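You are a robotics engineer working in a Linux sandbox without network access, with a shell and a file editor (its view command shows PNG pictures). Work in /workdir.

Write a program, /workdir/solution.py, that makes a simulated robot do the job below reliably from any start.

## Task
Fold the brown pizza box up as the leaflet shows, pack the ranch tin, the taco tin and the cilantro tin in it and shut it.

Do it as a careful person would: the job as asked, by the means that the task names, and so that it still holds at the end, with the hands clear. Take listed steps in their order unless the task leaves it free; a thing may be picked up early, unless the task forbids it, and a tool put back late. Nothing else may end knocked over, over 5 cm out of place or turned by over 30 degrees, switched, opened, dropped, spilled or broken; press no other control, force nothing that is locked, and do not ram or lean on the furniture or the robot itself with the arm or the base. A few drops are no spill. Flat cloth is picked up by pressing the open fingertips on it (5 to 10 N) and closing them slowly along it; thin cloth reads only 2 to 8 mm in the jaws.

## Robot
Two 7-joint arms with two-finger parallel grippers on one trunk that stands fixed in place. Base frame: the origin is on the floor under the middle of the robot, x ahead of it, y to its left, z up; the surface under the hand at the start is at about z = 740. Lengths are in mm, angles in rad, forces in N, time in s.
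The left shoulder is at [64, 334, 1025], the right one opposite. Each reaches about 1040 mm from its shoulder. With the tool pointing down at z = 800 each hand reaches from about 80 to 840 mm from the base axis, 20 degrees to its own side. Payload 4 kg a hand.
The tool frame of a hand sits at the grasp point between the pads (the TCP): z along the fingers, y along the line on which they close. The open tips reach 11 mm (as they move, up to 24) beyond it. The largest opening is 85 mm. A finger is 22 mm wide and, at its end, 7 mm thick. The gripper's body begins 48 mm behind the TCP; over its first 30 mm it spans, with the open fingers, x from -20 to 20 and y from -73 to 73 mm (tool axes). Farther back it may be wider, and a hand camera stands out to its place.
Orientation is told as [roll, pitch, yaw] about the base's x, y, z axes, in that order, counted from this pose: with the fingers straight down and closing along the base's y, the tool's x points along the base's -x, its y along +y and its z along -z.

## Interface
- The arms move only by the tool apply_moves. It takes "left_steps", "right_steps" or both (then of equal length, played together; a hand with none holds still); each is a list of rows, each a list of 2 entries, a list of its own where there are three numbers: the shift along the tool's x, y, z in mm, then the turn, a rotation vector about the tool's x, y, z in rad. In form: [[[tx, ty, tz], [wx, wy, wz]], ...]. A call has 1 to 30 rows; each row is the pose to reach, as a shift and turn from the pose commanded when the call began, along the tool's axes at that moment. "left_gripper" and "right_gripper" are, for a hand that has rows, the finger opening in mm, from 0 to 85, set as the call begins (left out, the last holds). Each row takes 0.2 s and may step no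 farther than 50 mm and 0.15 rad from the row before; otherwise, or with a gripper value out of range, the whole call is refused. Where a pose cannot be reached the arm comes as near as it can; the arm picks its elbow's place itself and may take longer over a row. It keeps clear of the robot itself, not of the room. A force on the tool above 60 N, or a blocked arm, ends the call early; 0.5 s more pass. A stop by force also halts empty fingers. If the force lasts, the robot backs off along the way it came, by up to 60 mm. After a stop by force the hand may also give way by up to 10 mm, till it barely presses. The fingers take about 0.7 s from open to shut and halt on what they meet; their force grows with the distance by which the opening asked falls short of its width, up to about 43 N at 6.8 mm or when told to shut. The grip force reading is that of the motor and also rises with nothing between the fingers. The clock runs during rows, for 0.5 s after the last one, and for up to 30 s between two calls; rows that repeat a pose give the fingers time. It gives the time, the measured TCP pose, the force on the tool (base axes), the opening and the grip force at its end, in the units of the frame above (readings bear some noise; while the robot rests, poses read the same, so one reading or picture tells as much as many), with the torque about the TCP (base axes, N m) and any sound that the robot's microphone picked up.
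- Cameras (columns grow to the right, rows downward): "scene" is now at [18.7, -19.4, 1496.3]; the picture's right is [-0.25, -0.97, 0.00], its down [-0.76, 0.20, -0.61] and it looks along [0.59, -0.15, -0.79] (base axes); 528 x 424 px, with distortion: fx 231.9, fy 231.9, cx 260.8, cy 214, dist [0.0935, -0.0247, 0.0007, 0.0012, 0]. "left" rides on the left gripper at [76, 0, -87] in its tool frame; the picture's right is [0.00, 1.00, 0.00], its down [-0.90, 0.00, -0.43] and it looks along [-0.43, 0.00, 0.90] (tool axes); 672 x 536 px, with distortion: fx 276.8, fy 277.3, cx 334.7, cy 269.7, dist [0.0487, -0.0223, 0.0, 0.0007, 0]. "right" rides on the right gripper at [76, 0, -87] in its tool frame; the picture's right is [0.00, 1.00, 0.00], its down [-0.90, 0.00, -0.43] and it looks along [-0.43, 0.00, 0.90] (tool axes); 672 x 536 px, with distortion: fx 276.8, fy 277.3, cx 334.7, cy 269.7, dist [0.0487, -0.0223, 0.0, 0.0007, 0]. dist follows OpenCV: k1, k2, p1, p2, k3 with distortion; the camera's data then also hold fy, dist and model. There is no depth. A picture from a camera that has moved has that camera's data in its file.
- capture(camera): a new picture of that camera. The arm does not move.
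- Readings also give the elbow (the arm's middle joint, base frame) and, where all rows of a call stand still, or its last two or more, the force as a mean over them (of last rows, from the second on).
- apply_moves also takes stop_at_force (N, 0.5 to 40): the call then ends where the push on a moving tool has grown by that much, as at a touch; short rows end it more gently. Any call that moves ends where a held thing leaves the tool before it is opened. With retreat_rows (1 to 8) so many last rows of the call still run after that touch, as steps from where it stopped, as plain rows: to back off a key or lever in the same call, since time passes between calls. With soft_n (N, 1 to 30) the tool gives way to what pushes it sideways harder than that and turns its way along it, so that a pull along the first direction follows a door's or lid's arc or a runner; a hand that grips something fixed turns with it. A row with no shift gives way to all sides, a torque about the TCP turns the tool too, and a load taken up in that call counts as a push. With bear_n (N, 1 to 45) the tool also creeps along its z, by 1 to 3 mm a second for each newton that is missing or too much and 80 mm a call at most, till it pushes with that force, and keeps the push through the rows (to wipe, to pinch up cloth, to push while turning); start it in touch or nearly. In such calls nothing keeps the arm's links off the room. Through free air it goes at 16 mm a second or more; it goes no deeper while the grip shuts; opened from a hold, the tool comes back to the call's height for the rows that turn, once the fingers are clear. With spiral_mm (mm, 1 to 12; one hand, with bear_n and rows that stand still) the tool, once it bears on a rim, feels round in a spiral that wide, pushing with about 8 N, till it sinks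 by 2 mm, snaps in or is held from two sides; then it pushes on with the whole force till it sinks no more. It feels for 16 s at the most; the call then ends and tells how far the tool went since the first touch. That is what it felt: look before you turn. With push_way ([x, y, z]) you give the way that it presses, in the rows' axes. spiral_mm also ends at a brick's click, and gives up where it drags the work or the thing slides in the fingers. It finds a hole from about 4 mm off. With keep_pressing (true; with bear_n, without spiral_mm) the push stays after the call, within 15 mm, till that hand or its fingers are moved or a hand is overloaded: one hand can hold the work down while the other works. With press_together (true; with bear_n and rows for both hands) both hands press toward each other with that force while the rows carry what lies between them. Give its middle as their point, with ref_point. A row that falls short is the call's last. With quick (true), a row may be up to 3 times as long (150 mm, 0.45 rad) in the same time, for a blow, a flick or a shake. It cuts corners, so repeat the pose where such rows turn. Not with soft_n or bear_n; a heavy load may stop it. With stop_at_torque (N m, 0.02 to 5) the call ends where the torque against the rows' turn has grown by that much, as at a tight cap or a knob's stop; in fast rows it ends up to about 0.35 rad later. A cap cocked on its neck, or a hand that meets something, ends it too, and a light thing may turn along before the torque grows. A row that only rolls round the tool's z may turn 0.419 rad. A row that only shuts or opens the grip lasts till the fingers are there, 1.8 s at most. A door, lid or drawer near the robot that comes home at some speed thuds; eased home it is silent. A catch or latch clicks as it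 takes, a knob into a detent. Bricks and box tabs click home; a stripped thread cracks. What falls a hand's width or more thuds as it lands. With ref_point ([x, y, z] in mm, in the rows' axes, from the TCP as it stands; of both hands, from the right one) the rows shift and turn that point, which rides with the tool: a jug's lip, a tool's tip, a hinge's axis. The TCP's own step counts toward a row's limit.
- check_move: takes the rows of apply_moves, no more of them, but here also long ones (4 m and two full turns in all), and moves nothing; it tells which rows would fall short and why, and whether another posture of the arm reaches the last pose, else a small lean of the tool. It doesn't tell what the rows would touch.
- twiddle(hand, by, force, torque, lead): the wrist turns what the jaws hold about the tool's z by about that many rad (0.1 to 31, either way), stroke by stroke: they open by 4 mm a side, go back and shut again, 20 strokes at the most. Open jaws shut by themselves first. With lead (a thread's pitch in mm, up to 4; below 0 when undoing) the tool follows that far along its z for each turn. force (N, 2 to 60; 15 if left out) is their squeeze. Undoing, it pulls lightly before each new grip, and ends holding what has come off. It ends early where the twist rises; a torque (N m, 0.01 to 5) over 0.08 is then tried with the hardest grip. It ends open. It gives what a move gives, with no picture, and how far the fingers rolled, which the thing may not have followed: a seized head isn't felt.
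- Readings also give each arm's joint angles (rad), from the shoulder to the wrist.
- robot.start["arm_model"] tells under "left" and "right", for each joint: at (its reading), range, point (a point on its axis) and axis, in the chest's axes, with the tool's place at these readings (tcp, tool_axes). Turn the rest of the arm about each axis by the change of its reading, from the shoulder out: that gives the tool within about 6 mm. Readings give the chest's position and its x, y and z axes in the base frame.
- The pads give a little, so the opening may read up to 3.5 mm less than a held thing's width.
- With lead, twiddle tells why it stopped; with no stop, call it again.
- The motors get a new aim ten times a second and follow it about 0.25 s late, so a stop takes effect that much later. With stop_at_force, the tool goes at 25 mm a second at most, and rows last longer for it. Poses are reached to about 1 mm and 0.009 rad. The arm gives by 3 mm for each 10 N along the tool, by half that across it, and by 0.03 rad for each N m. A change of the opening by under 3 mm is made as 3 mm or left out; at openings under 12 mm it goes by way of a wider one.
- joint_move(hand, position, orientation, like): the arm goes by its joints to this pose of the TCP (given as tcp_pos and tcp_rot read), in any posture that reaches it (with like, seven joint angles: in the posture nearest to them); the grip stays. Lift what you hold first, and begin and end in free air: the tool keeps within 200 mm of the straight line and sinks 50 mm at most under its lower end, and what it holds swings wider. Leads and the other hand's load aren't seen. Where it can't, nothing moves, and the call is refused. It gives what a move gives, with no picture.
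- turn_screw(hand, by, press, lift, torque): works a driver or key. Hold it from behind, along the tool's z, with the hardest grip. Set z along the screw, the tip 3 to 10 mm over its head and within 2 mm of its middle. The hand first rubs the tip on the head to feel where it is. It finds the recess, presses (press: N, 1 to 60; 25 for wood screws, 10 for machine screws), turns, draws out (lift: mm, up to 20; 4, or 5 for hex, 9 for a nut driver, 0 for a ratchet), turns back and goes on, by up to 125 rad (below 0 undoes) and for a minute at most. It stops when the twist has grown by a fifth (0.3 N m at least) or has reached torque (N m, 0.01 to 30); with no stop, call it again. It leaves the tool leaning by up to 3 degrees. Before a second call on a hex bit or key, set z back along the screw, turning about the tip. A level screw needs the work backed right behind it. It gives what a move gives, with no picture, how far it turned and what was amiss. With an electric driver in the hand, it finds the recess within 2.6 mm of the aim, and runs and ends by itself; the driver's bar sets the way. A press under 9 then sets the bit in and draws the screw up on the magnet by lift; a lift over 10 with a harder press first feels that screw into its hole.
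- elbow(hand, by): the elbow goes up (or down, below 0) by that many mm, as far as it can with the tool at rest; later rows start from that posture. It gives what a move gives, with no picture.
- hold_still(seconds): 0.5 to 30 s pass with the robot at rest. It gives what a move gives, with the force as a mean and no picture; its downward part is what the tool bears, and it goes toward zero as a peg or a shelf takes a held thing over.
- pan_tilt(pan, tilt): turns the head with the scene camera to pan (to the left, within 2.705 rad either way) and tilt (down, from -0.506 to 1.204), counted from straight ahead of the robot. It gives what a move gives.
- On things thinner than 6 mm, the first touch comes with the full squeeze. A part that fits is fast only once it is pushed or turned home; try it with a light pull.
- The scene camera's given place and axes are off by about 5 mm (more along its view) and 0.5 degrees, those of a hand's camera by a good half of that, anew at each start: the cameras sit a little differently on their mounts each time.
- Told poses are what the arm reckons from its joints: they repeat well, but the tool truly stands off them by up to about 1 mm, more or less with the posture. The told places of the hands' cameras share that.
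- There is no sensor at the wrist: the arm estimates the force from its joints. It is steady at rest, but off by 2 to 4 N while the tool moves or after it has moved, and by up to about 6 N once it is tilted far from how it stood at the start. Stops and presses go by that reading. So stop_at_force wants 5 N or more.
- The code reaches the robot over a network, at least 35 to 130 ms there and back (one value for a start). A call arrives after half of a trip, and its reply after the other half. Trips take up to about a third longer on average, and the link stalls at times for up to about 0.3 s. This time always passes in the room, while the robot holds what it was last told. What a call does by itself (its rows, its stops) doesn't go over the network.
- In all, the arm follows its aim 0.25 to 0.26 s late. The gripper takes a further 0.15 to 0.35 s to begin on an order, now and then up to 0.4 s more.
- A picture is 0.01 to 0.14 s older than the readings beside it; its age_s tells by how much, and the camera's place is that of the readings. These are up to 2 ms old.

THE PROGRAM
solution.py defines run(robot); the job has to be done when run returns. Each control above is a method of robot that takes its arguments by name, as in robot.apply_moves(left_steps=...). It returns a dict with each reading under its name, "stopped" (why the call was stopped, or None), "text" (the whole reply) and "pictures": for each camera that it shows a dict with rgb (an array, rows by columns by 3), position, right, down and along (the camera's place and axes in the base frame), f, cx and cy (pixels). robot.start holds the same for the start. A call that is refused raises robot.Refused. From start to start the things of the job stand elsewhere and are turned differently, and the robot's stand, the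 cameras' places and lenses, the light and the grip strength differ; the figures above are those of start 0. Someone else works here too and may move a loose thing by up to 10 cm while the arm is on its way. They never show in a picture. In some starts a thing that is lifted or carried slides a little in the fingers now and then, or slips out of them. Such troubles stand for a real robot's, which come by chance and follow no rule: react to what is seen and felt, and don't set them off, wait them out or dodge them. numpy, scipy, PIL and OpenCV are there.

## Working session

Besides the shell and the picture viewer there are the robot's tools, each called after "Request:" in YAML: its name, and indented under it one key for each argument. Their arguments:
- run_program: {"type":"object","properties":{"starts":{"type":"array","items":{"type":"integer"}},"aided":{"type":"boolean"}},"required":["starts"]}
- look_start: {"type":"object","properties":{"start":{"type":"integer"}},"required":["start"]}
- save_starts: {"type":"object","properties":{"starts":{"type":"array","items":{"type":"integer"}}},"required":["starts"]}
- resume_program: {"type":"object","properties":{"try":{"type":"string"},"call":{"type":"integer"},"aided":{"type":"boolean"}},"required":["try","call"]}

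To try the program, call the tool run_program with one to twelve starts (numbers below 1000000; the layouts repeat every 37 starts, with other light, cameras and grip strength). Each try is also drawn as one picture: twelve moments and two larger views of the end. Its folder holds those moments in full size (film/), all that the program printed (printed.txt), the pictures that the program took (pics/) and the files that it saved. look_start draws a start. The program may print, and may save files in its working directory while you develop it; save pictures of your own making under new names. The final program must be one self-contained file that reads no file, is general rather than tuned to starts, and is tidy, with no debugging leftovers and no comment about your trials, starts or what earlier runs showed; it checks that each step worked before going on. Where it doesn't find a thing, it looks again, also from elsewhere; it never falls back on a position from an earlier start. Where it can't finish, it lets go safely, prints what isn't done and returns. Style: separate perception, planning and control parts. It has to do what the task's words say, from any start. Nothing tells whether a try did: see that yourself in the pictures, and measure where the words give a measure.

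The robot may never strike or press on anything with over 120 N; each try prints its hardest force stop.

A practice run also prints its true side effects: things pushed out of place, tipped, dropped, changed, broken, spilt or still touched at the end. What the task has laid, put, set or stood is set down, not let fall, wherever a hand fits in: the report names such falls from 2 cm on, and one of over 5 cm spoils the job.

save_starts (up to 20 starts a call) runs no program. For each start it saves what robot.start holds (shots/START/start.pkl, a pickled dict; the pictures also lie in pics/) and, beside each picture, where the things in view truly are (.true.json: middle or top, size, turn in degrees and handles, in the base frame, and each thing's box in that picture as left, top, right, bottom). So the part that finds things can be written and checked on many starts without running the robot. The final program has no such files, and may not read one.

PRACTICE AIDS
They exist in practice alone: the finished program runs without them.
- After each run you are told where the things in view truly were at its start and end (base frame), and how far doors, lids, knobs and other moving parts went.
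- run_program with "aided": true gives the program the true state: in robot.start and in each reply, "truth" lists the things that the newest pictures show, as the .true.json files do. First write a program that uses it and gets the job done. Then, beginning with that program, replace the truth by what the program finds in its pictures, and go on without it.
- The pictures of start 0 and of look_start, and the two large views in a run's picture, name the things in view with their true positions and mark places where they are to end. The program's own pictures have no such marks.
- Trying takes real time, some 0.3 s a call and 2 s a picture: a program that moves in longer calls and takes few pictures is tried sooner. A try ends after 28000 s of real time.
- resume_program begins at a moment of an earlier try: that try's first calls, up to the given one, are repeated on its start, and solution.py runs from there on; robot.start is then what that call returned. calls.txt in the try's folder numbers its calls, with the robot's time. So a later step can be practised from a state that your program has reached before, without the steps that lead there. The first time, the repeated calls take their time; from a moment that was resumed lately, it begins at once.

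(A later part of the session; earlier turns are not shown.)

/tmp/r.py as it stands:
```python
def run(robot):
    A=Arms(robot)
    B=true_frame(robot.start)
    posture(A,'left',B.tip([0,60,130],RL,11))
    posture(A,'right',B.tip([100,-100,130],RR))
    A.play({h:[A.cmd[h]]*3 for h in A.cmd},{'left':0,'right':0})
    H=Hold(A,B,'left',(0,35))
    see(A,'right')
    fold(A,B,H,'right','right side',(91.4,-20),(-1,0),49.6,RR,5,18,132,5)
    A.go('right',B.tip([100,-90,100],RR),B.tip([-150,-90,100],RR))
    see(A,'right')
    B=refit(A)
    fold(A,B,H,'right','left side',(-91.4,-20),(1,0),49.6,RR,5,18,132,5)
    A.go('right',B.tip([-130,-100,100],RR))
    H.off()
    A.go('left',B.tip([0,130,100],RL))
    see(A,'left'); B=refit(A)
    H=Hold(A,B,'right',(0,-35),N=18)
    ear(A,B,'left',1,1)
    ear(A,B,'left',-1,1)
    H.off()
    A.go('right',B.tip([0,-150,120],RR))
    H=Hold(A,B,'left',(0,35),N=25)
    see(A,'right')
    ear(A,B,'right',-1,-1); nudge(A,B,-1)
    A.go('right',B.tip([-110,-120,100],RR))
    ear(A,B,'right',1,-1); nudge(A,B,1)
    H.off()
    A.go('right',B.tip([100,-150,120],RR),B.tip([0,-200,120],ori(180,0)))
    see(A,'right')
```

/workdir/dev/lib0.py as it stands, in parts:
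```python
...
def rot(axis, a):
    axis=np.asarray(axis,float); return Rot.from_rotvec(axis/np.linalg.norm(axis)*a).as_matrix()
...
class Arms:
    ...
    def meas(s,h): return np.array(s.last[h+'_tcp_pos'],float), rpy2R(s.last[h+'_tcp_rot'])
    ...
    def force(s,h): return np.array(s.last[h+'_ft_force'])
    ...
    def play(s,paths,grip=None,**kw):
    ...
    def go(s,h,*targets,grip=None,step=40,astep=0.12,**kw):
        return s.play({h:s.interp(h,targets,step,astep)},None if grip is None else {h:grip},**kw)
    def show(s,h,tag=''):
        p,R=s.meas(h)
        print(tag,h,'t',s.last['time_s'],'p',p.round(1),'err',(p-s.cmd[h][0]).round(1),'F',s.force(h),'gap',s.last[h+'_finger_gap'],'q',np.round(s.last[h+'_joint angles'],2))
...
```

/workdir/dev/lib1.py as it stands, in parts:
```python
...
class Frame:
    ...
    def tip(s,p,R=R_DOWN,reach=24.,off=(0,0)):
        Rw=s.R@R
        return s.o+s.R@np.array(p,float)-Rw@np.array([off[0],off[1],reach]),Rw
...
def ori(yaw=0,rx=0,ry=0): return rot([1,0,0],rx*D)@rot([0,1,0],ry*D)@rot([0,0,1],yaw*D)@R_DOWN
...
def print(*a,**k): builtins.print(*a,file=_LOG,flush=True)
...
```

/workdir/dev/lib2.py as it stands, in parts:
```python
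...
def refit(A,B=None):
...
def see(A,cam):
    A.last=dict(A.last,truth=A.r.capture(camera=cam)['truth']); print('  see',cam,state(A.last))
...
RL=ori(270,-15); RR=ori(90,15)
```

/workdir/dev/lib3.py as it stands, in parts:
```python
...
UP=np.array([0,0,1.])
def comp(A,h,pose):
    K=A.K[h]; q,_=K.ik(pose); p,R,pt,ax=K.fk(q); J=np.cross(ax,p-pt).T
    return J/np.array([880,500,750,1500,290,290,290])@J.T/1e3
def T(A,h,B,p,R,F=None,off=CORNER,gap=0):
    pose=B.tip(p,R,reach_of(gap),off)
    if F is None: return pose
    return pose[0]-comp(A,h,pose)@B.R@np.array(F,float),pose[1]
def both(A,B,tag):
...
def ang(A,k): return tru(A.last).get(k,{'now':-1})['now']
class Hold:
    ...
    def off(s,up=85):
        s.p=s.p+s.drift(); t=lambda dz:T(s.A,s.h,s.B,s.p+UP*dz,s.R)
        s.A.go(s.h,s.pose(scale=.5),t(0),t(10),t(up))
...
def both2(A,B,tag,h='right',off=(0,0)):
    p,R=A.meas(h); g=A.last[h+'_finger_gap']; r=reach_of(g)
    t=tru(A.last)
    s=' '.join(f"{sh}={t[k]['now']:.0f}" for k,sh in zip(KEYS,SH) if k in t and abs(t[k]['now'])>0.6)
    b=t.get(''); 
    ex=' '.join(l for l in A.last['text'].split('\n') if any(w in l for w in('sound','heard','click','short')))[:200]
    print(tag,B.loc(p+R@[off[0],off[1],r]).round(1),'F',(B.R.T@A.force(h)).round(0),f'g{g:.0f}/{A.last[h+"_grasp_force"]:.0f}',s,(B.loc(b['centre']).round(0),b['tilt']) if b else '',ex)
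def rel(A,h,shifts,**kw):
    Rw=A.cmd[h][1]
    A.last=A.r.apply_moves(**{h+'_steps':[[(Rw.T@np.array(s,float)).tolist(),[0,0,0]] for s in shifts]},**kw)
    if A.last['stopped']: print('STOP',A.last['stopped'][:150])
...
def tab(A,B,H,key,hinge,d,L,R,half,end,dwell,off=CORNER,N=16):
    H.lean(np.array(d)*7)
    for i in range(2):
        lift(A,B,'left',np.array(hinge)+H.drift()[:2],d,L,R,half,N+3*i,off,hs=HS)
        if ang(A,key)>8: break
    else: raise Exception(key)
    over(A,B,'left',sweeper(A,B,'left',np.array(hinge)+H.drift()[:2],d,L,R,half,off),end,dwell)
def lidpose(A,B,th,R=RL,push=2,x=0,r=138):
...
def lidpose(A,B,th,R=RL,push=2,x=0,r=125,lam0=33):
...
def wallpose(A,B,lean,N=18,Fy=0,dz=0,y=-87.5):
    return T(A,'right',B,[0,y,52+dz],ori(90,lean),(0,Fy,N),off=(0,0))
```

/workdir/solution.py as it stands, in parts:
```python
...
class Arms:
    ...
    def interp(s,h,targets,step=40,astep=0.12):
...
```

```bash
cd /workdir && cat >> dev/lib3.py <<'EOF'
def lid_up(A,B):
    h='left'; R=ori(270,2); d=np.array([0,-1.,0]); N=7
    t=lambda p,F=None:T(A,h,B,p,R,F,(0,0)); e=np.array([0,311.,0]); s=e-d*35
    A.go(h,t(s+UP*75),t(s+UP*15),t(s+UP*3),t(s,UP*1),t(e-d*20,UP*1),t(e-d*10,UP*1-d*2),t(e-d*1,UP*2-d*3),t(e,UP*2-d*5),grip=0); both2(A,B,' down',h)
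    dw=B.R@d; p0,Rw=A.cmd[h]; way=(Rw.T@dw).tolist()
    arc=lambda z:UP*z+dw*(165-np.sqrt(165**2-max(0,z-3)**2))
    rel(A,h,[arc(z) for z in (0,0,3,6,10,15,20,27,34,41,48,55,62,69,76,82,88,94,100,105,110,114,118,120)],bear_n=N,push_way=way); both2(A,B,' lifted',h)
    p,_=A.meas(h); A.cmd[h]=(p-comp(A,h,(p,Rw))@A.force(h),Rw)
    A.go(h,t([0,225,152]),t([0,195,172]),t([0,162,186]),t([0,130,192]),t([0,130,192]),t([0,130,192]),step=15); both2(A,B,' upright',h)
    A.go(h,t([0,162,186]),t([0,195,172]),t([0,230,160]),t([0,330,150]),t([0,350,100]),lidpose(A,B,15,push=-25),step=25); both2(A,B,' let go',h)
EOF
./mk <<'EOF'
def run(robot):
    A=Arms(robot)
    see(A,'right'); B=refit(A)
    W=lambda l,N=20,Fy=-5,**k:wallpose(A,B,l,N,Fy*min(1,N/20),**k)
    A.go('right',W(5,0,dz=30),W(5,0,dz=5),W(5,0),W(5,8),W(5,16),W(5,24),W(5,24),W(10),W(15)); both(A,B,'hold')
    lid_up(A,B)
    if ang(A,'back wall')+ang(A,'lid')<15: return
    A.go('left',*[lidpose(A,B,a,push=2) for a in (20,26,33,40,50,60,70,80,90,100,110,120,130,140)],step=20); both(A,B,'140')
    if ang(A,'back wall')<30: return
    A.go('right',W(20),W(25)); both(A,B,'lean')
    see(A,'right')
    for a in (150,155,158):
        A.go('left',lidpose(A,B,a),step=15); both(A,B,f'{a}')
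    for l,a in ((18,156),(11,154),(4,153),(-3,153)):
        A.play({'left':[lidpose(A,B,a)]*2,'right':[W(l+3.5),W(l)]}); both(A,B,f'{l} {a}')
    see(A,'right')
    for a in (157,161,165,169,172):
        A.go('left',lidpose(A,B,a),step=15); both(A,B,f'{a}')
    A.go('right',W(6),W(15)); both(A,B,'lean')
    for a in (176,179,181):
        A.go('left',lidpose(A,B,a),step=15); both(A,B,f'{a}')
    see(A,'right')
    p,R=A.cmd['left']; A.go('left',(p+UP*10,R),(p+UP*100,R),step=20); both(A,B,'left up')
    A.go('right',W(15,8),W(15,0),W(15,0,dz=10),W(15,0,dz=80)); both(A,B,'right up')
    see(A,'right')
    for i in range(2):
        A.last=robot.hold_still(seconds=8); both(A,B,'wait')
    see(A,'right'); print(ang(A,'lid'),ang(A,'back wall'),ang(A,'lid flap'))
EOF
```

```text
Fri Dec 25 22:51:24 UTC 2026
```

Request:
resume_program:
  try: "runs/041_start24"
  call: 155
  aided: true

```text
start 24: the program ran to its end; ended at 352 s after 7 calls; force stops 0; side effects: kit box roll is still touched; picture: runs/043_start24/film.png
truly, at the start (base frame, mm): brown pizza box middle [517.0, 32.0, 741.0], turned -2.0 degrees; ranch tin middle [513.0, -328.0, 758.0], turned -118.0 degrees; brown pizza box inside top [517.0, 33.0, 743.0], turned -2.0 degrees; taco tin middle [602.0, -349.0, 758.0], turned -111.0 degrees; cilantro tin middle [678.0, -400.0, 758.0], turned -104.0 degrees; brown pizza box left side middle [401.0, 36.0, 741.0], turned to 0.0 degrees (shut 90.0, open 0.0); brown pizza box left front ear middle [397.0, -76.0, 741.0], turned to -0.0 degrees (shut 90.0, open 0.0); brown pizza box left back ear middle [405.0, 147.0, 741.0], turned to 0.0 degrees (shut 90.0, open 0.0); brown pizza box front wall middle [513.0, -80.0, 741.0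], turned to -0.0 degrees (shut 90.0, open 0.0); brown pizza box wall top middle [512.0, -107.0, 741.0], turned to -0.0 degrees (shut 90.0, open 0.0); brown pizza box inner wall middle [511.0, -135.0, 741.0], turned to 0.0 degrees (shut 90.0, open 0.0); brown pizza box back wall middle [521.0, 143.0, 741.0], turned to -0.0 degrees (shut 90.0, open 0.0); seasoning board middle [599.0, -357.0, 744.0], turned -113.0 degrees; brown pizza box right side middle [633.0, 27.0, 741.0], turned to 0.0 degrees (shut 90.0, open 0.0); brown pizza box left lid wing middle [419.0, 256.0, 741.0], turned to 0.0 degrees (shut 90.0, open 0.0); brown pizza box right front ear middle [629.0, -85.0, 741.0], turned to -0.0 degrees (shut 90.0, open 0.0)
truly, at the end (base frame, mm): brown pizza box middle [512.0, 28.0, 742.0], turned -5.0 degrees; ranch tin middle [513.0, -328.0, 758.0], turned -118.0 degrees; brown pizza box inside top [512.0, 30.0, 743.0], turned -5.0 degrees; taco tin middle [602.0, -349.0, 758.0], turned -111.0 degrees; cilantro tin middle [678.0, -400.0, 758.0], turned -104.0 degrees; brown pizza box wall top middle [505.0, -55.0, 791.0], turned to 83.4 degrees (shut 90.0, open 0.0); brown pizza box front wall middle [504.0, -58.0, 766.0], turned to 89.6 degrees (shut 90.0, open 0.0); brown pizza box inner wall middle [505.0, -51.0, 767.0], turned to 95.7 degrees (shut 90.0, open 0.0); brown pizza box left side middle [421.0, 36.0, 766.0], turned to 90.2 degrees (shut 90.0, open 0.0); brown pizza box right side middle [602.0, 21.0, 766.0], turned to 91.2 degrees (shut 90.0, open 0.0); brown pizza box right back ear middle [582.0, 103.0, 766.0], turned to 96.5 degrees (shut 90.0, open 0.0); brown pizza box left back ear middle [454.0, 113.0, 766.0], turned to 96.7 degrees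 (shut 90.0, open 0.0); brown pizza box back wall middle [521.0, 139.0, 742.0], turned to -0.3 degrees (shut 90.0, open 0.0); brown pizza box lid middle [529.0, 229.0, 790.0], turned to 36.6 degrees (shut 90.0, open 0.0); brown pizza box right lid wing middle [614.0, 213.0, 807.0], turned to 90.6 degrees (shut 90.0, open 0.0); brown pizza box left lid wing middle [442.0, 228.0, 807.0], turned to 92.7 degrees (shut 90.0, open 0.0)
truly, parts that move: brown pizza box left side turns from 90 (shut) to 0 (open) degrees: 0 at the start, 0 to 90.3 on the way, 90.2 at the end; brown pizza box left front ear turns from 90 (shut) to 0 (open) degrees: -0 at the start, -0 to -0 on the way, -0 at the end; brown pizza box left back ear turns from 90 (shut) to 0 (open) degrees: 0 at the start, 0 to 96.7 on the way, 96.7 at the end; brown pizza box front wall turns from 90 (shut) to 0 (open) degrees: -0 at the start, -0 to 89.6 on the way, 89.6 at the end; brown pizza box wall top turns from 90 (shut) to 0 (open) degrees: -0 at the start, -0 to 83.4 on the way, 83.4 at the end; brown pizza box inner wall turns from 90 (shut) to 0 (open) degrees: 0 at the start, 0 to 100.4 on the way, 95.7 at the end; brown pizza box back wall turns from 90 (shut) to 0 (open) degrees: -0 at the start, -0.3 to -0 on the way, -0.3 at the end; brown pizza box right side turns from 90 (shut) to 0 (open) degrees: 0 at the start, 0 to 91.3 on the way, 91.2 at the end
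```

```bash
cd /workdir && ./L2
```

```text
/workdir/runs/043_start24
 see right box 512,29,742 y-5 t0 Ls=90 Rs=91 fw=90 top=79 in=100 Lw=93 Rw=91 flap=45
hold | l [ 1.5 351.3 107.4] F[0. 1. 1.] g0 | r [ -0.5 -96.6 48.1] F[ 2. 2. 14.] g0 | box 512,29,742 y-5 t0 Ls=90 Rs=91 fw=90 top=83 in=96 Lw=93 Rw=91 flap=45 t 330.2 heard: click, click
 down [ 0.5 310.7 3.8] F [-1. 5. 12.] g0/16 Ls=90 Rs=91 fw=90 top=83 in=96 Lw=93 Rw=91 flap=92 (([-0., 0., 2.]), 0) 
 lifted [ -0.3 270.9 119.3] F [3. 3. 2.] g0/16 Ls=90 Rs=91 fw=90 top=83 in=96 lid=28 Lw=93 Rw=91 flap=55 (([ 0., -1., 1.]), 0) 
 upright [ 1.7 130.5 194.4] F [1. 0. 1.] g0/16 Ls=90 Rs=91 fw=90 top=83 in=96 lid=77 Lw=93 Rw=91 flap=51 (([ 0., -1., 1.]), 0) 
 let go [ 2.1 320. 2.7] F [-2. 2. 9.] g0/21 Ls=90 Rs=91 fw=90 top=83 in=96 lid=30 Lw=93 Rw=91 flap=45 (([ 0., -1., 2.]), 0) 
140 | l [ 1.6 4.6 133.6] F[-0. -0. 1.] g0 | 512,28,742 lid=37 t 352.1 
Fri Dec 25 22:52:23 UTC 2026
162 352.1 s apply_moves
```

```bash
cd /workdir && cat >> dev/lib3.py <<'EOF'
def lidpose(A,B,th,push=2,x=0,r=125,lam0=33):
    R=ori(270,-np.interp(th,[55,85],[30,15]))
    lam=min(th,lam0) if th<=90+lam0 else th-90; be=(th-lam)*D; a=th*D
    u=np.array([0,np.cos(a),np.sin(a)]); n=np.array([0,-np.sin(a),np.cos(a)]); hg=np.array([x,86.6+49*np.cos(be),1.5+49*np.sin(be)])
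    zt=R[:,2]; fn=-R[:,0]*np.sign(R[1,0])
    if n@zt<0:
        e=hg+u*164-n*1.5; o=min(np.interp(th,[30,60],[28,164-r]),(e[2]-11*fn[2]-14)/-zt[2]); p=e-fn*(11-push)+zt*o
    else:
        c=hg+u*r-n*1.5; p=c-n*(11*abs(n@fn)-push)
    return T(A,'left',B,p,R,off=(0,0))
EOF
sed -i "s/t(\[0,350,100\]),lidpose(A,B,15,push=-25)/t([0,345,120]),lidpose(A,B,17,push=-25)/" dev/lib3.py
python3 - <<'EOF'
s=open('/workdir/solution.py').read(); r=s[s.index('def run(robot)'):]
r=r.replace("A.go('left',*[lidpose(A,B,a,push=2) for a in (20,26,33,40,50,60,70,80,90,100,110,120,130,140)],step=20); both(A,B,'140')\n    if ang(A,'back wall')<30: return","""see(A,'left')
    for aa in ((20,26,33,40,50,60),(70,80,90,100),(110,120,130,140)):
        A.go('left',*[lidpose(A,B,a,push=2) for a in aa],step=20); both(A,B,f'{aa[-1]}')
    see(A,'right')
    if ang(A,'back wall')<30: return""")
open('/tmp/r.py','w').write(r)
EOF
./mk < /tmp/r.py
```

```text
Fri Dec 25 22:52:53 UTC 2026
```

Request:
resume_program:
  try: "runs/041_start24"
  call: 155
  aided: true

```text
start 24: the program ran to its end; ended at 353 s after 11 calls; force stops 0; side effects: kit box roll is still touched; picture: runs/044_start24/film.png
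truly, at the start (base frame, mm): brown pizza box middle [517.0, 32.0, 741.0], turned -2.0 degrees; ranch tin middle [513.0, -328.0, 758.0], turned -118.0 degrees; brown pizza box inside top [517.0, 33.0, 743.0], turned -2.0 degrees; taco tin middle [602.0, -349.0, 758.0], turned -111.0 degrees; cilantro tin middle [678.0, -400.0, 758.0], turned -104.0 degrees; brown pizza box left side middle [401.0, 36.0, 741.0], turned to 0.0 degrees (shut 90.0, open 0.0); brown pizza box left front ear middle [397.0, -76.0, 741.0], turned to -0.0 degrees (shut 90.0, open 0.0); brown pizza box left back ear middle [405.0, 147.0, 741.0], turned to 0.0 degrees (shut 90.0, open 0.0); brown pizza box front wall middle [513.0, -80.0, 741.0], turned to -0.0 degrees (shut 90.0, open 0.0); brown pizza box wall top middle [512.0, -107.0, 741.0], turned to -0.0 degrees (shut 90.0, open 0.0); brown pizza box inner wall middle [511.0, -135.0, 741.0], turned to 0.0 degrees (shut 90.0, open 0.0); brown pizza box back wall middle [521.0, 143.0, 741.0], turned to -0.0 degrees (shut 90.0, open 0.0); seasoning board middle [599.0, -357.0, 744.0], turned -113.0 degrees; brown pizza box right side middle [633.0, 27.0, 741.0], turned to 0.0 degrees (shut 90.0, open 0.0); brown pizza box left lid wing middle [419.0, 256.0, 741.0], turned to 0.0 degrees (shut 90.0, open 0.0); brown pizza box right front ear middle [629.0, -85.0, 741.0], turned to -0.0 degrees (shut 90.0, open 0.0)
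truly, at the end (base frame, mm): brown pizza box middle [511.0, 28.0, 742.0], turned -5.0 degrees; ranch tin middle [513.0, -328.0, 758.0], turned -118.0 degrees; brown pizza box inside top [511.0, 29.0, 743.0], turned -5.0 degrees; taco tin middle [602.0, -349.0, 758.0], turned -111.0 degrees; cilantro tin middle [678.0, -400.0, 758.0], turned -104.0 degrees; brown pizza box wall top middle [504.0, -55.0, 791.0], turned to 83.3 degrees (shut 90.0, open 0.0); brown pizza box front wall middle [503.0, -59.0, 766.0], turned to 89.5 degrees (shut 90.0, open 0.0); brown pizza box inner wall middle [504.0, -52.0, 767.0], turned to 95.8 degrees (shut 90.0, open 0.0); brown pizza box right side middle [602.0, 20.0, 766.0], turned to 91.2 degrees (shut 90.0, open 0.0); brown pizza box left side middle [420.0, 36.0, 766.0], turned to 90.2 degrees (shut 90.0, open 0.0); brown pizza box right back ear middle [581.0, 102.0, 766.0], turned to 96.5 degrees (shut 90.0, open 0.0); brown pizza box left back ear middle [454.0, 113.0, 766.0], turned to 96.7 degrees (shut 90.0, open 0.0); brown pizza box back wall middle [521.0, 139.0, 742.0], turned to -0.3 degrees (shut 90.0, open 0.0); brown pizza box lid middle [528.0, 227.0, 792.0], turned to 38.5 degrees (shut 90.0, open 0.0); brown pizza box right lid wing middle [614.0, 210.0, 809.0], turned to 90.6 degrees (shut 90.0, open 0.0); brown pizza box left lid wing middle [442.0, 225.0, 809.0], turned to 92.7 degrees (shut 90.0, open 0.0)
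truly, parts that move: brown pizza box left side turns from 90 (shut) to 0 (open) degrees: 0 at the start, 0 to 90.3 on the way, 90.2 at the end; brown pizza box left front ear turns from 90 (shut) to 0 (open) degrees: -0 at the start, -0 to -0 on the way, -0 at the end; brown pizza box left back ear turns from 90 (shut) to 0 (open) degrees: 0 at the start, 0 to 96.7 on the way, 96.7 at the end; brown pizza box front wall turns from 90 (shut) to 0 (open) degrees: -0 at the start, -0 to 89.8 on the way, 89.5 at the end; brown pizza box wall top turns from 90 (shut) to 0 (open) degrees: -0 at the start, -0 to 83.3 on the way, 83.3 at the end; brown pizza box inner wall turns from 90 (shut) to 0 (open) degrees: 0 at the start, 0 to 100.4 on the way, 95.8 at the end; brown pizza box back wall turns from 90 (shut) to 0 (open) degrees: -0 at the start, -0.3 to 5.9 on the way, -0.3 at the end; brown pizza box right side turns from 90 (shut) to 0 (open) degrees: 0 at the start, 0 to 91.3 on the way, 91.2 at the end
```

```bash
cd /workdir && ./L2
```

```text
/workdir/runs/044_start24
 see right box 512,29,742 y-5 t0 Ls=90 Rs=91 fw=90 top=79 in=100 Lw=93 Rw=91 flap=45
hold | l [ 1.5 351.2 107.4] F[-0. -0. 2.] g0 | r [ 0. -96.7 48.2] F[ 4. 2. 13.] g0 | box 512,29,742 y-5 t0 Ls=90 Rs=91 fw=90 top=83 in=96 Lw=93 Rw=91 flap=45 t 330.2 heard: click, click
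 down [ 0.1 310.1 3.8] F [-2. 6. 13.] g0/16 Ls=90 Rs=91 fw=90 top=83 in=96 Lw=93 Rw=91 flap=92 (([ 0., -1., 2.]), 0) 
 lifted [ -0.4 269.9 120.2] F [2. 4. 2.] g0/16 Ls=90 Rs=91 fw=90 top=83 in=96 lid=28 Lw=93 Rw=91 flap=52 (([-1., -1., 1.]), 0) 
 upright [ 0.9 132.1 192.4] F [ 2. -0. 1.] g0/16 Ls=90 Rs=91 fw=90 top=83 in=96 lid=77 Lw=93 Rw=91 flap=47 (([-1., -1., 2.]), 0) 
 let go [ 2.2 310.4 6.2] F [1. 0. 1.] g0/21 Ls=90 Rs=91 fw=90 top=83 in=96 lid=31 Lw=93 Rw=91 flap=45 (([-1., -1., 2.]), 0) 
 see left box 511,28,742 y-5 t0 Ls=90 Rs=91 fw=90 top=83 in=96 lid=31 Lw=93 Rw=91 flap=45
60 | l [ 1.2 214.5 121.4] F[1. 2. 0.] g0 | 511,28,742 bw=6 lid=58 t 348.6 
100 | l [ 1.3 105.4 169.5] F[1. 2. 0.] g0 | 511,28,741 lid=95 flap=48 t 350.7 
140 | l [ 1.9 5. 131.6] F[2. 0. 1.] g0 | r [ -1.4 -97.9 48. ] F[ 2. -0. 14.] g0 | 511,28,742 lid=38 t 352.9 
 see right box 511,28,742 y-5 t0 Ls=90 Rs=91 fw=90 top=83 in=96 lid=38 Lw=93 Rw=91
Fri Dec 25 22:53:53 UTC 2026
166 352.9 s capture
```

```bash
cd /workdir
cat >> dev/lib3.py <<'EOF'
def lid_up(A,B,top=60):
    h='left'
    def t(th,back=0,g=0):
        Q=rot([1,0,0],th*D); R=ori(270,-25+th); H=np.array([0,86.6,1.5])
        p=H+Q@(np.array([-86.,235,16])-H)
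        return B.tip(p-R[:,2]*back,R,24,(0,0))
    A.go(h,t(0,90),t(0,40),t(0),grip=30,step=30); both2(A,B,' at wing',h)
    A.go(h,*[t(0)]*4,grip=0); both2(A,B,' pinched',h)
    A.go(h,*[t(a) for a in np.arange(4,top+1,4)],*[t(top)]*8); both2(A,B,' raised',h)
    A.go(h,*[t(a) for a in np.arange(top-6,top-25,-6)]); both2(A,B,' eased',h)
    A.go(h,*[A.cmd[h]]*4,grip=30); both2(A,B,' open',h)
    A.go(h,t(top-24,70),B.tip([-40,250,220],RL),B.tip([0,350,170],RL),lidpose(A,B,17,push=-25),step=40); both2(A,B,' behind',h)
    A.go(h,*[A.cmd[h]]*2,grip=0)
EOF
sed -i 's/r=125,lam0=33):$/r=125,lam0=18):/' dev/lib3.py
./mk < /tmp/r.py
```

```text
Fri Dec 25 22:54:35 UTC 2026
```

Request:
resume_program:
  try: "runs/041_start24"
  call: 155
  aided: true

```text
start 24: the program ran to its end; ended at 348 s after 9 calls; force stops 0; side effects: kit box roll is still touched; picture: runs/045_start24/film.png
truly, at the start (base frame, mm): brown pizza box middle [517.0, 32.0, 741.0], turned -2.0 degrees; ranch tin middle [513.0, -328.0, 758.0], turned -118.0 degrees; brown pizza box inside top [517.0, 33.0, 743.0], turned -2.0 degrees; taco tin middle [602.0, -349.0, 758.0], turned -111.0 degrees; cilantro tin middle [678.0, -400.0, 758.0], turned -104.0 degrees; brown pizza box left side middle [401.0, 36.0, 741.0], turned to 0.0 degrees (shut 90.0, open 0.0); brown pizza box left front ear middle [397.0, -76.0, 741.0], turned to -0.0 degrees (shut 90.0, open 0.0); brown pizza box left back ear middle [405.0, 147.0, 741.0], turned to 0.0 degrees (shut 90.0, open 0.0); brown pizza box front wall middle [513.0, -80.0, 741.0], turned to -0.0 degrees (shut 90.0, open 0.0); brown pizza box wall top middle [512.0, -107.0, 741.0], turned to -0.0 degrees (shut 90.0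, open 0.0); brown pizza box inner wall middle [511.0, -135.0, 741.0], turned to 0.0 degrees (shut 90.0, open 0.0); brown pizza box back wall middle [521.0, 143.0, 741.0], turned to -0.0 degrees (shut 90.0, open 0.0); seasoning board middle [599.0, -357.0, 744.0], turned -113.0 degrees; brown pizza box right side middle [633.0, 27.0, 741.0], turned to 0.0 degrees (shut 90.0, open 0.0); brown pizza box left lid wing middle [419.0, 256.0, 741.0], turned to 0.0 degrees (shut 90.0, open 0.0); brown pizza box right front ear middle [629.0, -85.0, 741.0], turned to -0.0 degrees (shut 90.0, open 0.0)
truly, at the end (base frame, mm): brown pizza box middle [512.0, 28.0, 741.0], turned -5.0 degrees; ranch tin middle [513.0, -328.0, 758.0], turned -118.0 degrees; brown pizza box inside top [512.0, 30.0, 743.0], turned -5.0 degrees; taco tin middle [602.0, -349.0, 758.0], turned -111.0 degrees; cilantro tin middle [678.0, -400.0, 758.0], turned -104.0 degrees; brown pizza box wall top middle [504.0, -55.0, 791.0], turned to 83.0 degrees (shut 90.0, open 0.0); brown pizza box lid flap middle [539.0, 330.0, 810.0], turned to 44.8 degrees (shut 90.0, open 0.0); brown pizza box front wall middle [504.0, -59.0, 766.0], turned to 89.5 degrees (shut 90.0, open 0.0); brown pizza box inner wall middle [504.0, -51.0, 767.0], turned to 96.1 degrees (shut 90.0, open 0.0); brown pizza box lid middle [531.0, 240.0, 774.0], turned to -1.6 degrees (shut 90.0, open 0.0); brown pizza box right side middle [602.0, 20.0, 766.0], turned to 91.2 degrees (shut 90.0, open 0.0); brown pizza box left side middle [421.0, 36.0, 766.0], turned to 90.2 degrees (shut 90.0, open 0.0); brown pizza box left lid wing middle [444.0, 247.0, 793.0], turned to 90.3 degrees (shut 90.0, open 0.0); brown pizza box right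 lid wing middle [617.0, 231.0, 793.0], turned to 90.9 degrees (shut 90.0, open 0.0); brown pizza box left back ear middle [455.0, 113.0, 766.0], turned to 96.5 degrees (shut 90.0, open 0.0); brown pizza box right back ear middle [582.0, 102.0, 765.0], turned to 96.3 degrees (shut 90.0, open 0.0)
truly, parts that move: brown pizza box left side turns from 90 (shut) to 0 (open) degrees: 0 at the start, 0 to 90.3 on the way, 90.2 at the end; brown pizza box left front ear turns from 90 (shut) to 0 (open) degrees: -0 at the start, -0 to -0 on the way, -0 at the end; brown pizza box left back ear turns from 90 (shut) to 0 (open) degrees: 0 at the start, 0 to 96.6 on the way, 96.5 at the end; brown pizza box front wall turns from 90 (shut) to 0 (open) degrees: -0 at the start, -0 to 89.5 on the way, 89.5 at the end; brown pizza box wall top turns from 90 (shut) to 0 (open) degrees: -0 at the start, -0 to 83 on the way, 83 at the end; brown pizza box inner wall turns from 90 (shut) to 0 (open) degrees: 0 at the start, 0 to 100.4 on the way, 96.1 at the end; brown pizza box back wall turns from 90 (shut) to 0 (open) degrees: -0 at the start, -0.7 to 55.4 on the way, 15.2 at the end; brown pizza box right side turns from 90 (shut) to 0 (open) degrees: 0 at the start, 0 to 91.3 on the way, 91.2 at the end
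```

```bash
cd /workdir && ./L2
```

```text
/workdir/runs/045_start24
 see right box 512,29,742 y-5 t0 Ls=90 Rs=91 fw=90 top=79 in=100 Lw=93 Rw=91 flap=45
hold | l [ 1.5 351.2 107.4] F[-0. -0. 2.] g0 | r [ 0. -96.7 48.2] F[ 4. 2. 13.] g0 | box 512,29,742 y-5 t0 Ls=90 Rs=91 fw=90 top=83 in=96 Lw=93 Rw=91 flap=45 t 330.2 heard: click, click
 at wing [-85.7 234.7 16.3] F [-0. 1. 2.] g30/0 Ls=90 Rs=91 fw=90 top=83 in=96 bw=-1 Lw=93 Rw=91 flap=45 (([-0., 0., 2.]), 0) 
 pinched [-85.9 234.5 15.9] F [-1. 1. 0.] g3/20 Ls=90 Rs=91 fw=90 top=83 in=96 Lw=90 Rw=91 flap=45 (([ 0., -1., 2.]), 0) 
 raised [-86.6 150.2 138.1] F [-0. 3. 2.] g3/20 Ls=90 Rs=91 fw=90 top=83 in=96 bw=55 lid=5 Lw=91 Rw=91 flap=45 (([ 0., -1., 2.]), 1) 
 eased [-86.1 198.4 100.7] F [-0. 0. 0.] g3/21 Ls=90 Rs=91 fw=90 top=83 in=96 bw=35 lid=1 Lw=90 Rw=91 flap=45 (([ 0., -1., 2.]), 0) 
 open [-86.1 198. 101.3] F [ 2. -1. 0.] g30/0 Ls=90 Rs=91 fw=90 top=83 in=96 bw=15 lid=-2 Lw=90 Rw=91 flap=45 (([ 0., -1., 1.]), 0) 
 behind [ 0.9 310.5 6.1] F [2. 1. 1.] g30/0 Ls=90 Rs=91 fw=90 top=83 in=96 lid=-2 Lw=90 Rw=91 flap=45 (([ 0., -1., 1.]), 0) 
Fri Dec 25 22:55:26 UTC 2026
164 347.5 s apply_moves
```

```bash
cd /workdir && ./mk <<'EOF'
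def run(robot):
    A=Arms(robot)
    B=Frame(511.8,28.3,-5*D)
    W=lambda l,N=20,Fy=-5,**k:wallpose(A,B,l,N,Fy*min(1,N/20),**k)
    A.cmd['right']=W(15)
    for aa in ((13,20,26,33,40,50,60),(70,80,90,100),(110,120,130,140)):
        A.go('left',*[lidpose(A,B,a,push=2) for a in aa],step=20); both(A,B,f'{aa[-1]}')
    see(A,'right')
    if ang(A,'back wall')<30: return
    A.go('right',W(20),W(25)); both(A,B,'lean')
    for a in (150,155,158):
        A.go('left',lidpose(A,B,a),step=15); both(A,B,f'{a}')
    see(A,'right')
    for l,a in ((18,156),(11,154),(4,153),(-3,153)):
        A.play({'left':[lidpose(A,B,a)]*2,'right':[W(l+3.5),W(l)]}); both(A,B,f'{l} {a}')
    see(A,'right')
    for a in (157,161,165,169,172):
        A.go('left',lidpose(A,B,a),step=15); both(A,B,f'{a}')
    A.go('right',W(6),W(15)); both(A,B,'lean')
    for a in (176,179,181):
        A.go('left',lidpose(A,B,a),step=15); both(A,B,f'{a}')
    see(A,'right')
    p,R=A.cmd['left']; A.go('left',(p+UP*10,R),(p+UP*100,R),step=20); both(A,B,'left up')
    A.go('right',W(15,8),W(15,0),W(15,0,dz=10),W(15,0,dz=80)); both(A,B,'right up')
    see(A,'right')
    for i in range(2):
        A.last=robot.hold_still(seconds=8); both(A,B,'wait')
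    see(A,'right'); print(ang(A,'lid'),ang(A,'back wall'),ang(A,'lid flap'))
EOF
```

```text
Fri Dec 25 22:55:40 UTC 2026
```

Request:
resume_program:
  try: "runs/045_start24"
  call: 164
  aided: true

```text
start 24: the program ran to its end; ended at 391 s after 30 calls; force stops 0; side effects: kit box flap is still touched; picture: runs/046_start24/film.png
truly, at the start (base frame, mm): brown pizza box middle [517.0, 32.0, 741.0], turned -2.0 degrees; ranch tin middle [513.0, -328.0, 758.0], turned -118.0 degrees; brown pizza box inside top [517.0, 33.0, 743.0], turned -2.0 degrees; taco tin middle [602.0, -349.0, 758.0], turned -111.0 degrees; cilantro tin middle [678.0, -400.0, 758.0], turned -104.0 degrees; brown pizza box left side middle [401.0, 36.0, 741.0], turned to 0.0 degrees (shut 90.0, open 0.0); brown pizza box left front ear middle [397.0, -76.0, 741.0], turned to -0.0 degrees (shut 90.0, open 0.0); brown pizza box left back ear middle [405.0, 147.0, 741.0], turned to 0.0 degrees (shut 90.0, open 0.0); brown pizza box front wall middle [513.0, -80.0, 741.0], turned to -0.0 degrees (shut 90.0, open 0.0); brown pizza box wall top middle [512.0, -107.0, 741.0], turned to -0.0 degrees (shut 90.0, open 0.0); brown pizza box inner wall middle [511.0, -135.0, 741.0], turned to 0.0 degrees (shut 90.0, open 0.0); brown pizza box back wall middle [521.0, 143.0, 741.0], turned to -0.0 degrees (shut 90.0, open 0.0); seasoning board middle [599.0, -357.0, 744.0], turned -113.0 degrees; brown pizza box right side middle [633.0, 27.0, 741.0], turned to 0.0 degrees (shut 90.0, open 0.0); brown pizza box left lid wing middle [419.0, 256.0, 741.0], turned to 0.0 degrees (shut 90.0, open 0.0); brown pizza box right front ear middle [629.0, -85.0, 741.0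], turned to -0.0 degrees (shut 90.0, open 0.0)
truly, at the end (base frame, mm): brown pizza box middle [510.0, 68.0, 741.0], turned -5.0 degrees; ranch tin middle [513.0, -328.0, 758.0], turned -118.0 degrees; brown pizza box inside top [510.0, 70.0, 743.0], turned -5.0 degrees; taco tin middle [602.0, -349.0, 758.0], turned -111.0 degrees; cilantro tin middle [678.0, -400.0, 758.0], turned -104.0 degrees; brown pizza box lid flap middle [505.0, 10.0, 887.0], turned to 32.9 degrees (shut 90.0, open 0.0); brown pizza box wall top middle [503.0, -15.0, 791.0], turned to 83.5 degrees (shut 90.0, open 0.0); brown pizza box lid middle [513.0, 96.0, 838.0], turned to 61.8 degrees (shut 90.0, open 0.0); brown pizza box front wall middle [503.0, -18.0, 766.0], turned to 89.5 degrees (shut 90.0, open 0.0); brown pizza box inner wall middle [504.0, -11.0, 767.0], turned to 95.6 degrees (shut 90.0, open 0.0); brown pizza box right lid wing middle [598.0, 75.0, 825.0], turned to 90.7 degrees (shut 90.0, open 0.0); brown pizza box left lid wing middle [425.0, 89.0, 825.0], turned to 90.3 degrees (shut 90.0, open 0.0); brown pizza box right side middle [601.0, 61.0, 766.0], turned to 91.2 degrees (shut 90.0, open 0.0); brown pizza box left side middle [419.0, 76.0, 766.0], turned to 90.2 degrees (shut 90.0, open 0.0); brown pizza box back wall middle [518.0, 158.0, 766.0], turned to 82.1 degrees (shut 90.0, open 0.0); brown pizza box right back ear middle [581.0, 146.0, 765.0], turned to 90.0 degrees (shut 90.0, open 0.0)
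truly, parts that move: brown pizza box left side turns from 90 (shut) to 0 (open) degrees: 0 at the start, 0 to 90.3 on the way, 90.2 at the end; brown pizza box left front ear turns from 90 (shut) to 0 (open) degrees: -0 at the start, -0 to -0 on the way, -0 at the end; brown pizza box left back ear turns from 90 (shut) to 0 (open) degrees: 0 at the start, 0 to 96.6 on the way, 96.5 at the end; brown pizza box front wall turns from 90 (shut) to 0 (open) degrees: -0 at the start, -0 to 90.4 on the way, 89.5 at the end; brown pizza box wall top turns from 90 (shut) to 0 (open) degrees: -0 at the start, -0 to 83.5 on the way, 83.5 at the end; brown pizza box inner wall turns from 90 (shut) to 0 (open) degrees: 0 at the start, 0 to 100.4 on the way, 95.6 at the end; brown pizza box back wall turns from 90 (shut) to 0 (open) degrees: -0 at the start, -0.7 to 90.7 on the way, 82.1 at the end; brown pizza box right side turns from 90 (shut) to 0 (open) degrees: 0 at the start, 0 to 91.3 on the way, 91.2 at the end
```

```bash
cd /workdir && ./L2
```

```text
/workdir/runs/046_start24
60 | l [ -0.1 207.3 132.2] F[2. 2. 2.] g0 | r [ -0.3 -97.6 48. ] F[ 3. 1. 13.] g0 | box 512,28,742 y-5 t0 Ls=90 Rs=91 fw=90 top=83 in=96 bw=50 lid=8 Lw=90 Rw=91 flap=45 t 350.5 
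100 | l [ 0.6 91.9 172.4] F[1. 1. 0.] g0 | 512,28,743 t1 bw=87 lid=10 t 352.6 
140 | l [ 0.8 4.3 132.8] F[0. 0. 3.] g0 | 511,28,741 t0 bw=91 lid=49 flap=-2 t 354.8 
 see right box 511,28,741 y-5 t0 Ls=90 Rs=91 fw=90 top=83 in=96 bw=91 lid=49 Lw=90 Rw=91 flap=-3
lean | r [ -0.7 -97.4 45.7] F[ 3. 1. 16.] g0 | flap=26 t 355.8 
150 | l [ 0.1 -9.7 112.2] F[1. 3. 2.] g0 | 511,28,742 lid=60 t 356.7 
155 | l [ 1. -14.6 103.4] F[2. 3. 2.] g0 | 511,28,741 lid=64 flap=23 t 357.5 
158 | l [ 0.7 -16.7 96.9] F[2. 3. 4.] g0 | r [ -0.9 -99. 45. ] F[ 3. -3. 14.] g0 | bw=88 lid=69 flap=9 t 358.2 
 see right box 511,28,741 y-5 t0 Ls=90 Rs=91 fw=90 top=83 in=96 bw=88 lid=69 Lw=90 Rw=91 flap=9
18 156 | l [ 0.2 -15. 101.7] F[1. 3. 4.] g0 | r [ -0.6 -101.2 45.7] F[ 2. -6. 14.] g0 | fw=89 top=84 bw=85 lid=72 flap=12 t 359.2 
11 154 | l [ 0.3 -10.7 109.1] F[-3. 8. 11.] g0 | r [ -0.8 -105.1 46.8] F[ 1. -14. 14.] g0 | Rbe=89 bw=84 lid=69 flap=28 t 360.1 
4 153 | l [ 0.4 -6.2 115.9] F[-6. 14. 17.] g0 | r [ -0.8 -107.1 48.7] F[ -2. -20. 15.] g0 | 512,29,741 bw=83 lid=66 flap=43 t 361.1 
-3 153 | l [ -0. -13.7 107. ] F[-1. 1. 0.] g0 | r [ -4.1 -97.9 41.3] F[ 1. -0. -2.] g0 | 510,64,741 fw=90 bw=86 lid=72 flap=21 t 362.0 
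 see right box 510,64,741 y-5 t0 Ls=90 Rs=91 Rbe=89 fw=90 top=84 in=96 bw=86 lid=72 Lw=90 Rw=91 flap=21
157 | l [ 1.6 -15.4 100.3] F[0. 4. 5.] g0 | r [ -4.4 -99.2 39.4] F[ 1. -3. -3.] g0 | 510,65,741 bw=87 lid=74 flap=15 t 362.8 
161 | l [ 2.4 -17.8 91.8] F[1. 7. 5.] g0 | 510,66,741 bw=88 lid=76 flap=8 t 363.6 
165 | l [ 2.6 -20.5 83.7] F[1. 8. 9.] g0 | r [ -4.5 -100.6 37.9] F[ 2. -6. -6.] g0 | 510,67,741 bw=90 lid=78 flap=23 t 364.3 
169 | l [ 2.9 -21.3 75.8] F[ 2. 10. 7.] g0 | lid=80 flap=26 t 365.1 
172 | l [ 3.4 -22.3 69.3] F[ 0. 12. 6.] g0 | lid=83 t 365.8 
lean | l [ 0.4 -26.3 66.9] F[ 2. -0. 3.] g0 | r [ -5. -99.5 38.6] F[ 2. 1. -1.] g0 | 510,68,741 lid=84 flap=27 t 367.9 
176 | l [ 0.7 -27.2 59.2] F[-0. 1. 3.] g0 | lid=87 t 368.6 
179 | l [ 1. -27.1 55.8] F[-0. 2. 6.] g0 | fw=89 lid=88 flap=11 t 369.4 
181 | l [ 0.7 -26.9 55. ] F[-2. 3. 12.] g0 | flap=7 t 370.1 
 see right box 510,68,741 y-5 t0 Ls=90 Rs=91 fw=90 top=84 in=96 bw=90 lid=88 Lw=90 Rw=91 flap=7
left up | l [ 0.1 -27.2 149.1] F[2. 2. 1.] g0 | fw=90 bw=82 lid=62 flap=30 t 372.1 
right up | r [ 0.3 -100.2 128.7] F[ 0. 1. -1.] g0 | flap=33 t 373.6 
 see right box 510,68,741 y-5 t0 Ls=90 Rs=91 fw=90 top=84 in=96 bw=82 lid=62 Lw=90 Rw=91 flap=33
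wait | t 382.2 
wait | t 390.8 
 see right box 510,68,741 y-5 t0 Ls=90 Rs=91 fw=90 top=84 in=96 bw=82 lid=62 Lw=90 Rw=91 flap=33
61.8 82.1 32.9
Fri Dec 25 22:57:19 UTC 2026
194 390.8 s capture
```

```bash
cd /workdir
./mk <<'EOF'
def run(robot):
    A=Arms(robot)
    see(A,'right'); B=refit(A)
    A.go('left',B.tip([0,290,130],RL))
    R=ori(180,0); t=lambda y,z:T(A,'right',B,[0,y,z],R,off=(0,0))
    A.go('right',t(-83,100),t(-83,25),grip=30)
    A.go('right',*[t(-83,25)]*4,grip=0); both2(A,B,'pinch')
    A.go('right',t(-83-90,25.5),step=15); both2(A,B,'moved')
    A.go('right',*[A.cmd['right']]*4,grip=30)
    A.go('right',t(-173,100)); see(A,'right'); B=refit(A); print(B.o,B.yaw/D)
    A.go('right',B.tip([0,-88,140],RR),grip=0)
    A.last=robot.elbow(hand='right',by=60)
    W=lambda l,N=20,Fy=-5,**k:wallpose(A,B,l,N,Fy*min(1,N/20),**k)
    A.go('right',W(0,0,dz=30),W(0,0,dz=5),W(0,0),W(0,8),W(0,16),W(0,24),W(0,24),W(0,8),W(0,0,dz=10),W(0,0,dz=60)); both(A,B,'pressed')
    A.go('left',B.tip([0,330,130],RL))
    A.go('right',B.tip([0,195,140],RR)); A.show('right')
    H=Hold(A,B,'right',(0,195),N=35,high=100)
    see(A,'left')
    tab(A,B,H,'right lid wing',(87,240),(-1,0),41,RL,5,168,4)
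    A.go('left',B.tip([110,290,110],RL),B.tip([-130,290,110],RL))
    tab(A,B,H,'left lid wing',(-87,240),(1,0),41,RL,5,168,4)
    A.go('left',B.tip([-110,290,110],RL),B.tip([0,340,110],RL)); see(A,'left')
    tab(A,B,H,'lid flap',(0,298.5),(0,-1),40.2,ori(270,2),11,115,3,(0,0))
    A.go('left',B.tip([0,340,110],RL))
    H.off(110)
    A.go('right',B.tip([0,150,140],RR),B.tip([0,-88,140],RR)); see(A,'left')
EOF
```

```text
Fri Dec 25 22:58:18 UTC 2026
```

Request:
resume_program:
  try: "runs/034_start24"
  call: 87
  aided: true

```text
start 24: the program ran to its end; ended at 286 s after 50 calls; force stops 0; side effects: none; picture: runs/047_start24/film.png
truly, at the start (base frame, mm): brown pizza box middle [517.0, 32.0, 741.0], turned -2.0 degrees; ranch tin middle [513.0, -328.0, 758.0], turned -118.0 degrees; brown pizza box inside top [517.0, 33.0, 743.0], turned -2.0 degrees; taco tin middle [602.0, -349.0, 758.0], turned -111.0 degrees; cilantro tin middle [678.0, -400.0, 758.0], turned -104.0 degrees; brown pizza box left side middle [401.0, 36.0, 741.0], turned to 0.0 degrees (shut 90.0, open 0.0); brown pizza box left front ear middle [397.0, -76.0, 741.0], turned to -0.0 degrees (shut 90.0, open 0.0); brown pizza box left back ear middle [405.0, 147.0, 741.0], turned to 0.0 degrees (shut 90.0, open 0.0); brown pizza box front wall middle [513.0, -80.0, 741.0], turned to -0.0 degrees (shut 90.0, open 0.0); brown pizza box wall top middle [512.0, -107.0, 741.0], turned to -0.0 degrees (shut 90.0, open 0.0); brown pizza box inner wall middle [511.0, -135.0, 741.0], turned to 0.0 degrees (shut 90.0, open 0.0); brown pizza box back wall middle [521.0, 143.0, 741.0], turned to -0.0 degrees (shut 90.0, open 0.0); seasoning board middle [599.0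, -357.0, 744.0], turned -113.0 degrees; brown pizza box right side middle [633.0, 27.0, 741.0], turned to 0.0 degrees (shut 90.0, open 0.0); brown pizza box left lid wing middle [419.0, 256.0, 741.0], turned to 0.0 degrees (shut 90.0, open 0.0); brown pizza box right front ear middle [629.0, -85.0, 741.0], turned to -0.0 degrees (shut 90.0, open 0.0)
truly, at the end (base frame, mm): brown pizza box middle [507.0, -60.0, 742.0], turned -4.0 degrees; ranch tin middle [513.0, -328.0, 758.0], turned -118.0 degrees; brown pizza box inside top [507.0, -58.0, 743.0], turned -4.0 degrees; taco tin middle [602.0, -349.0, 758.0], turned -111.0 degrees; cilantro tin middle [678.0, -400.0, 758.0], turned -104.0 degrees; brown pizza box wall top middle [500.0, -143.0, 791.0], turned to 85.5 degrees (shut 90.0, open 0.0); brown pizza box lid flap middle [531.0, 247.0, 760.0], turned to 63.9 degrees (shut 90.0, open 0.0); brown pizza box inner wall middle [501.0, -139.0, 767.0], turned to 93.6 degrees (shut 90.0, open 0.0); brown pizza box front wall middle [500.0, -146.0, 766.0], turned to 89.4 degrees (shut 90.0, open 0.0); brown pizza box lid middle [524.0, 157.0, 741.0], turned to 0.0 degrees (shut 90.0, open 0.0); brown pizza box right side middle [598.0, -67.0, 766.0], turned to 91.3 degrees (shut 90.0, open 0.0); brown pizza box left lid wing middle [440.0, 167.0, 760.0], turned to 96.4 degrees (shut 90.0, open 0.0); brown pizza box left side middle [416.0, -52.0, 766.0], turned to 90.3 degrees (shut 90.0, open 0.0); brown pizza box right lid wing middle [609.0, 154.0, 760.0], turned to 96.4 degrees (shut 90.0, open 0.0); brown pizza box right back ear middle [577.0, 15.0, 765.0], turned to 96.3 degrees (shut 90.0, open 0.0); brown pizza box left back ear middle [449.0, 25.0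, 766.0], turned to 96.5 degrees (shut 90.0, open 0.0)
truly, parts that move: brown pizza box left side turns from 90 (shut) to 0 (open) degrees: 0 at the start, 0 to 90.4 on the way, 90.3 at the end; brown pizza box left front ear turns from 90 (shut) to 0 (open) degrees: -0 at the start, -0 to -0 on the way, -0 at the end; brown pizza box left back ear turns from 90 (shut) to 0 (open) degrees: 0 at the start, 0 to 96.7 on the way, 96.5 at the end; brown pizza box front wall turns from 90 (shut) to 0 (open) degrees: -0 at the start, -0 to 89.7 on the way, 89.4 at the end; brown pizza box wall top turns from 90 (shut) to 0 (open) degrees: -0 at the start, -0 to 85.6 on the way, 85.5 at the end; brown pizza box inner wall turns from 90 (shut) to 0 (open) degrees: 0 at the start, 0 to 103.1 on the way, 93.6 at the end; brown pizza box back wall turns from 90 (shut) to 0 (open) degrees: -0 at the start, -0.2 to 0.2 on the way, -0 at the end; brown pizza box right side turns from 90 (shut) to 0 (open) degrees: 0 at the start, 0 to 91.4 on the way, 91.3 at the end
```

```bash
cd /workdir && ./L2 | sed 's/Ls=9[0-9] Rs=9[0-9]//' | cut -c1-170
```

```text
/workdir/runs/047_start24
 see right box 516,31,741 y-3 t0  fw=90 top=77 in=102
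pinch [ 0. -83. 24.9] F [1. 1. 0.] g10/26  fw=90 top=77 in=103 (([0., 1., 2.]), 0) 
moved [ -0.5 -172.8 24.9] F [ 1. 3. -1.] g10/26  fw=90 top=77 in=103 (([ -0., -89., 2.]), 0) 
 see right box 510,-58,742 y-4 t0  fw=90 top=78 in=101
[509.81392677 -57.79937165 740. ] -3.708971168705994
pressed | l [ 0.2 389. 126.1] F[0. 1. 0.] g0 | r [ -1.4 -97.7 111.4] F[ 1. 1. -2.] g0 | box 508,-59,742 y-4 t0  fw=89 top=86 in=94 t 207.7 heard: click, click
 right t 211.3 p [523.2 130.2 904.6] err [ 1.2 -0.4 1.4] F [ 1.6 -0.2 -2.2] gap 0.0 q [ 0.75 0.8 0.13 1.14 -0.34 1.05 -2.16]
hold | l [ 0.7 339.7 126.4] F[-0. 1. 2.] g0 | r [ 0.6 193.8 1.6] F[ 1. 1. 26.] g0 | t 214.5 
 see left box 508,-59,742 y-4 t0  top=86 in=94
 down [132.4 238.3 -0.1] F [5. 1. 6.] g0/22  in=94 (([-2., -1., 2.]), 0) 
 loaded [131.1 238.1 -0.1] F [15. -0. 7.] g0/21  in=94 (([-2., -1., 2.]), 0) 
 lifted [122.7 239. 20.9] F [15. 0. 3.] g0/21  in=94 Rw=32 (([-2., -1., 2.]), 0) 
 err [ 0.8 -0.4 3.5]
 let go [144.8 239.6 13.5] F [1. 0. 2.] g0/22  in=94 Rw=11 (([-2., -1., 2.]), 0) 
 over | l [ 60.3 239.7 9.2] F[4. 1. 5.] g0 | r [ 0.1 193.9 1.9] F[-6. 2. 24.] g0 | Rw=165 t 228.8 
 back | l [112.4 240.6 87.4] F[ 1. 0. -0.] g0 | Rw=96 t 236.1 
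 down [-135.7 241.1 0.1] F [-8. 1. 3.] g0/21  top=86 in=94 Rw=96 (([-2., -1., 2.]), 0) 
 loaded [-133. 242.3 0. ] F [-16. 1. 3.] g0/20  top=86 in=94 Rw=96 (([-2., -0., 2.]), 0) 
 lifted [-119. 242.4 28.7] F [-13. 1. 8.] g0/21  top=86 in=94 Lw=46 Rw=96 (([-2., -0., 2.]), 0) 
 err [ 0.8 -0.4 -0.9]
 let go [-143.2 239.5 9.1] F [1. 0. 1.] g0/22  top=86 in=94 Lw=20 Rw=96 (([-2., -0., 2.]), 0) 
 over | l [-61.3 239.5 9.4] F[-2. 1. 4.] g0 | r [ 3.3 193.5 1.7] F[10. -0. 25.] g0 | y-5 top=86 Lw=166 t 251.9 
 back | l [-110.9 239.8 88.1] F[-1. 1. 0.] g0 | Lw=96 t 259.1 
 see left box 508,-59,742 y-5 t0  top=86 in=94 Lw=96 Rw=96
 down [ 0.1 349. 0.1] F [0. 6. 6.] g0/16  top=86 in=94 Lw=96 Rw=96 (([-2., -1., 2.]), 0) 
 loaded [ 0. 348.9 0.2] F [-1. 17. 7.] g0/16  top=86 in=94 Lw=96 Rw=96 (([-2., -1., 2.]), 0) 
 lifted [ -0.6 339.8 25.8] F [-2. 13. 5.] g0/16  top=86 in=94 Lw=96 Rw=96 flap=39 (([-2., -1., 2.]), 0) 
 err [0.9 0.7 0.1]
 let go [ 0.7 361.4 10.1] F [-1. 0. -0.] g0/21  top=86 in=94 Lw=96 Rw=96 flap=15 (([-2., -1., 2.]), 0) 
 over | l [ -0.4 308.6 27.9] F[2. 6. 2.] g0 | r [ 2.7 192.9 1.6] F[ 3. -5. 23.] g0 | flap=114 t 273.8 
 back | l [ 0.7 339.8 87.2] F[ 0. -1. 1.] g0 | flap=64 t 280.2 
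 see left box 507,-60,742 y-4 t0  fw=89 top=86 in=94 Lw=96 Rw=96 flap=64
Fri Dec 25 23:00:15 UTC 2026
137 286.2 s capture
```

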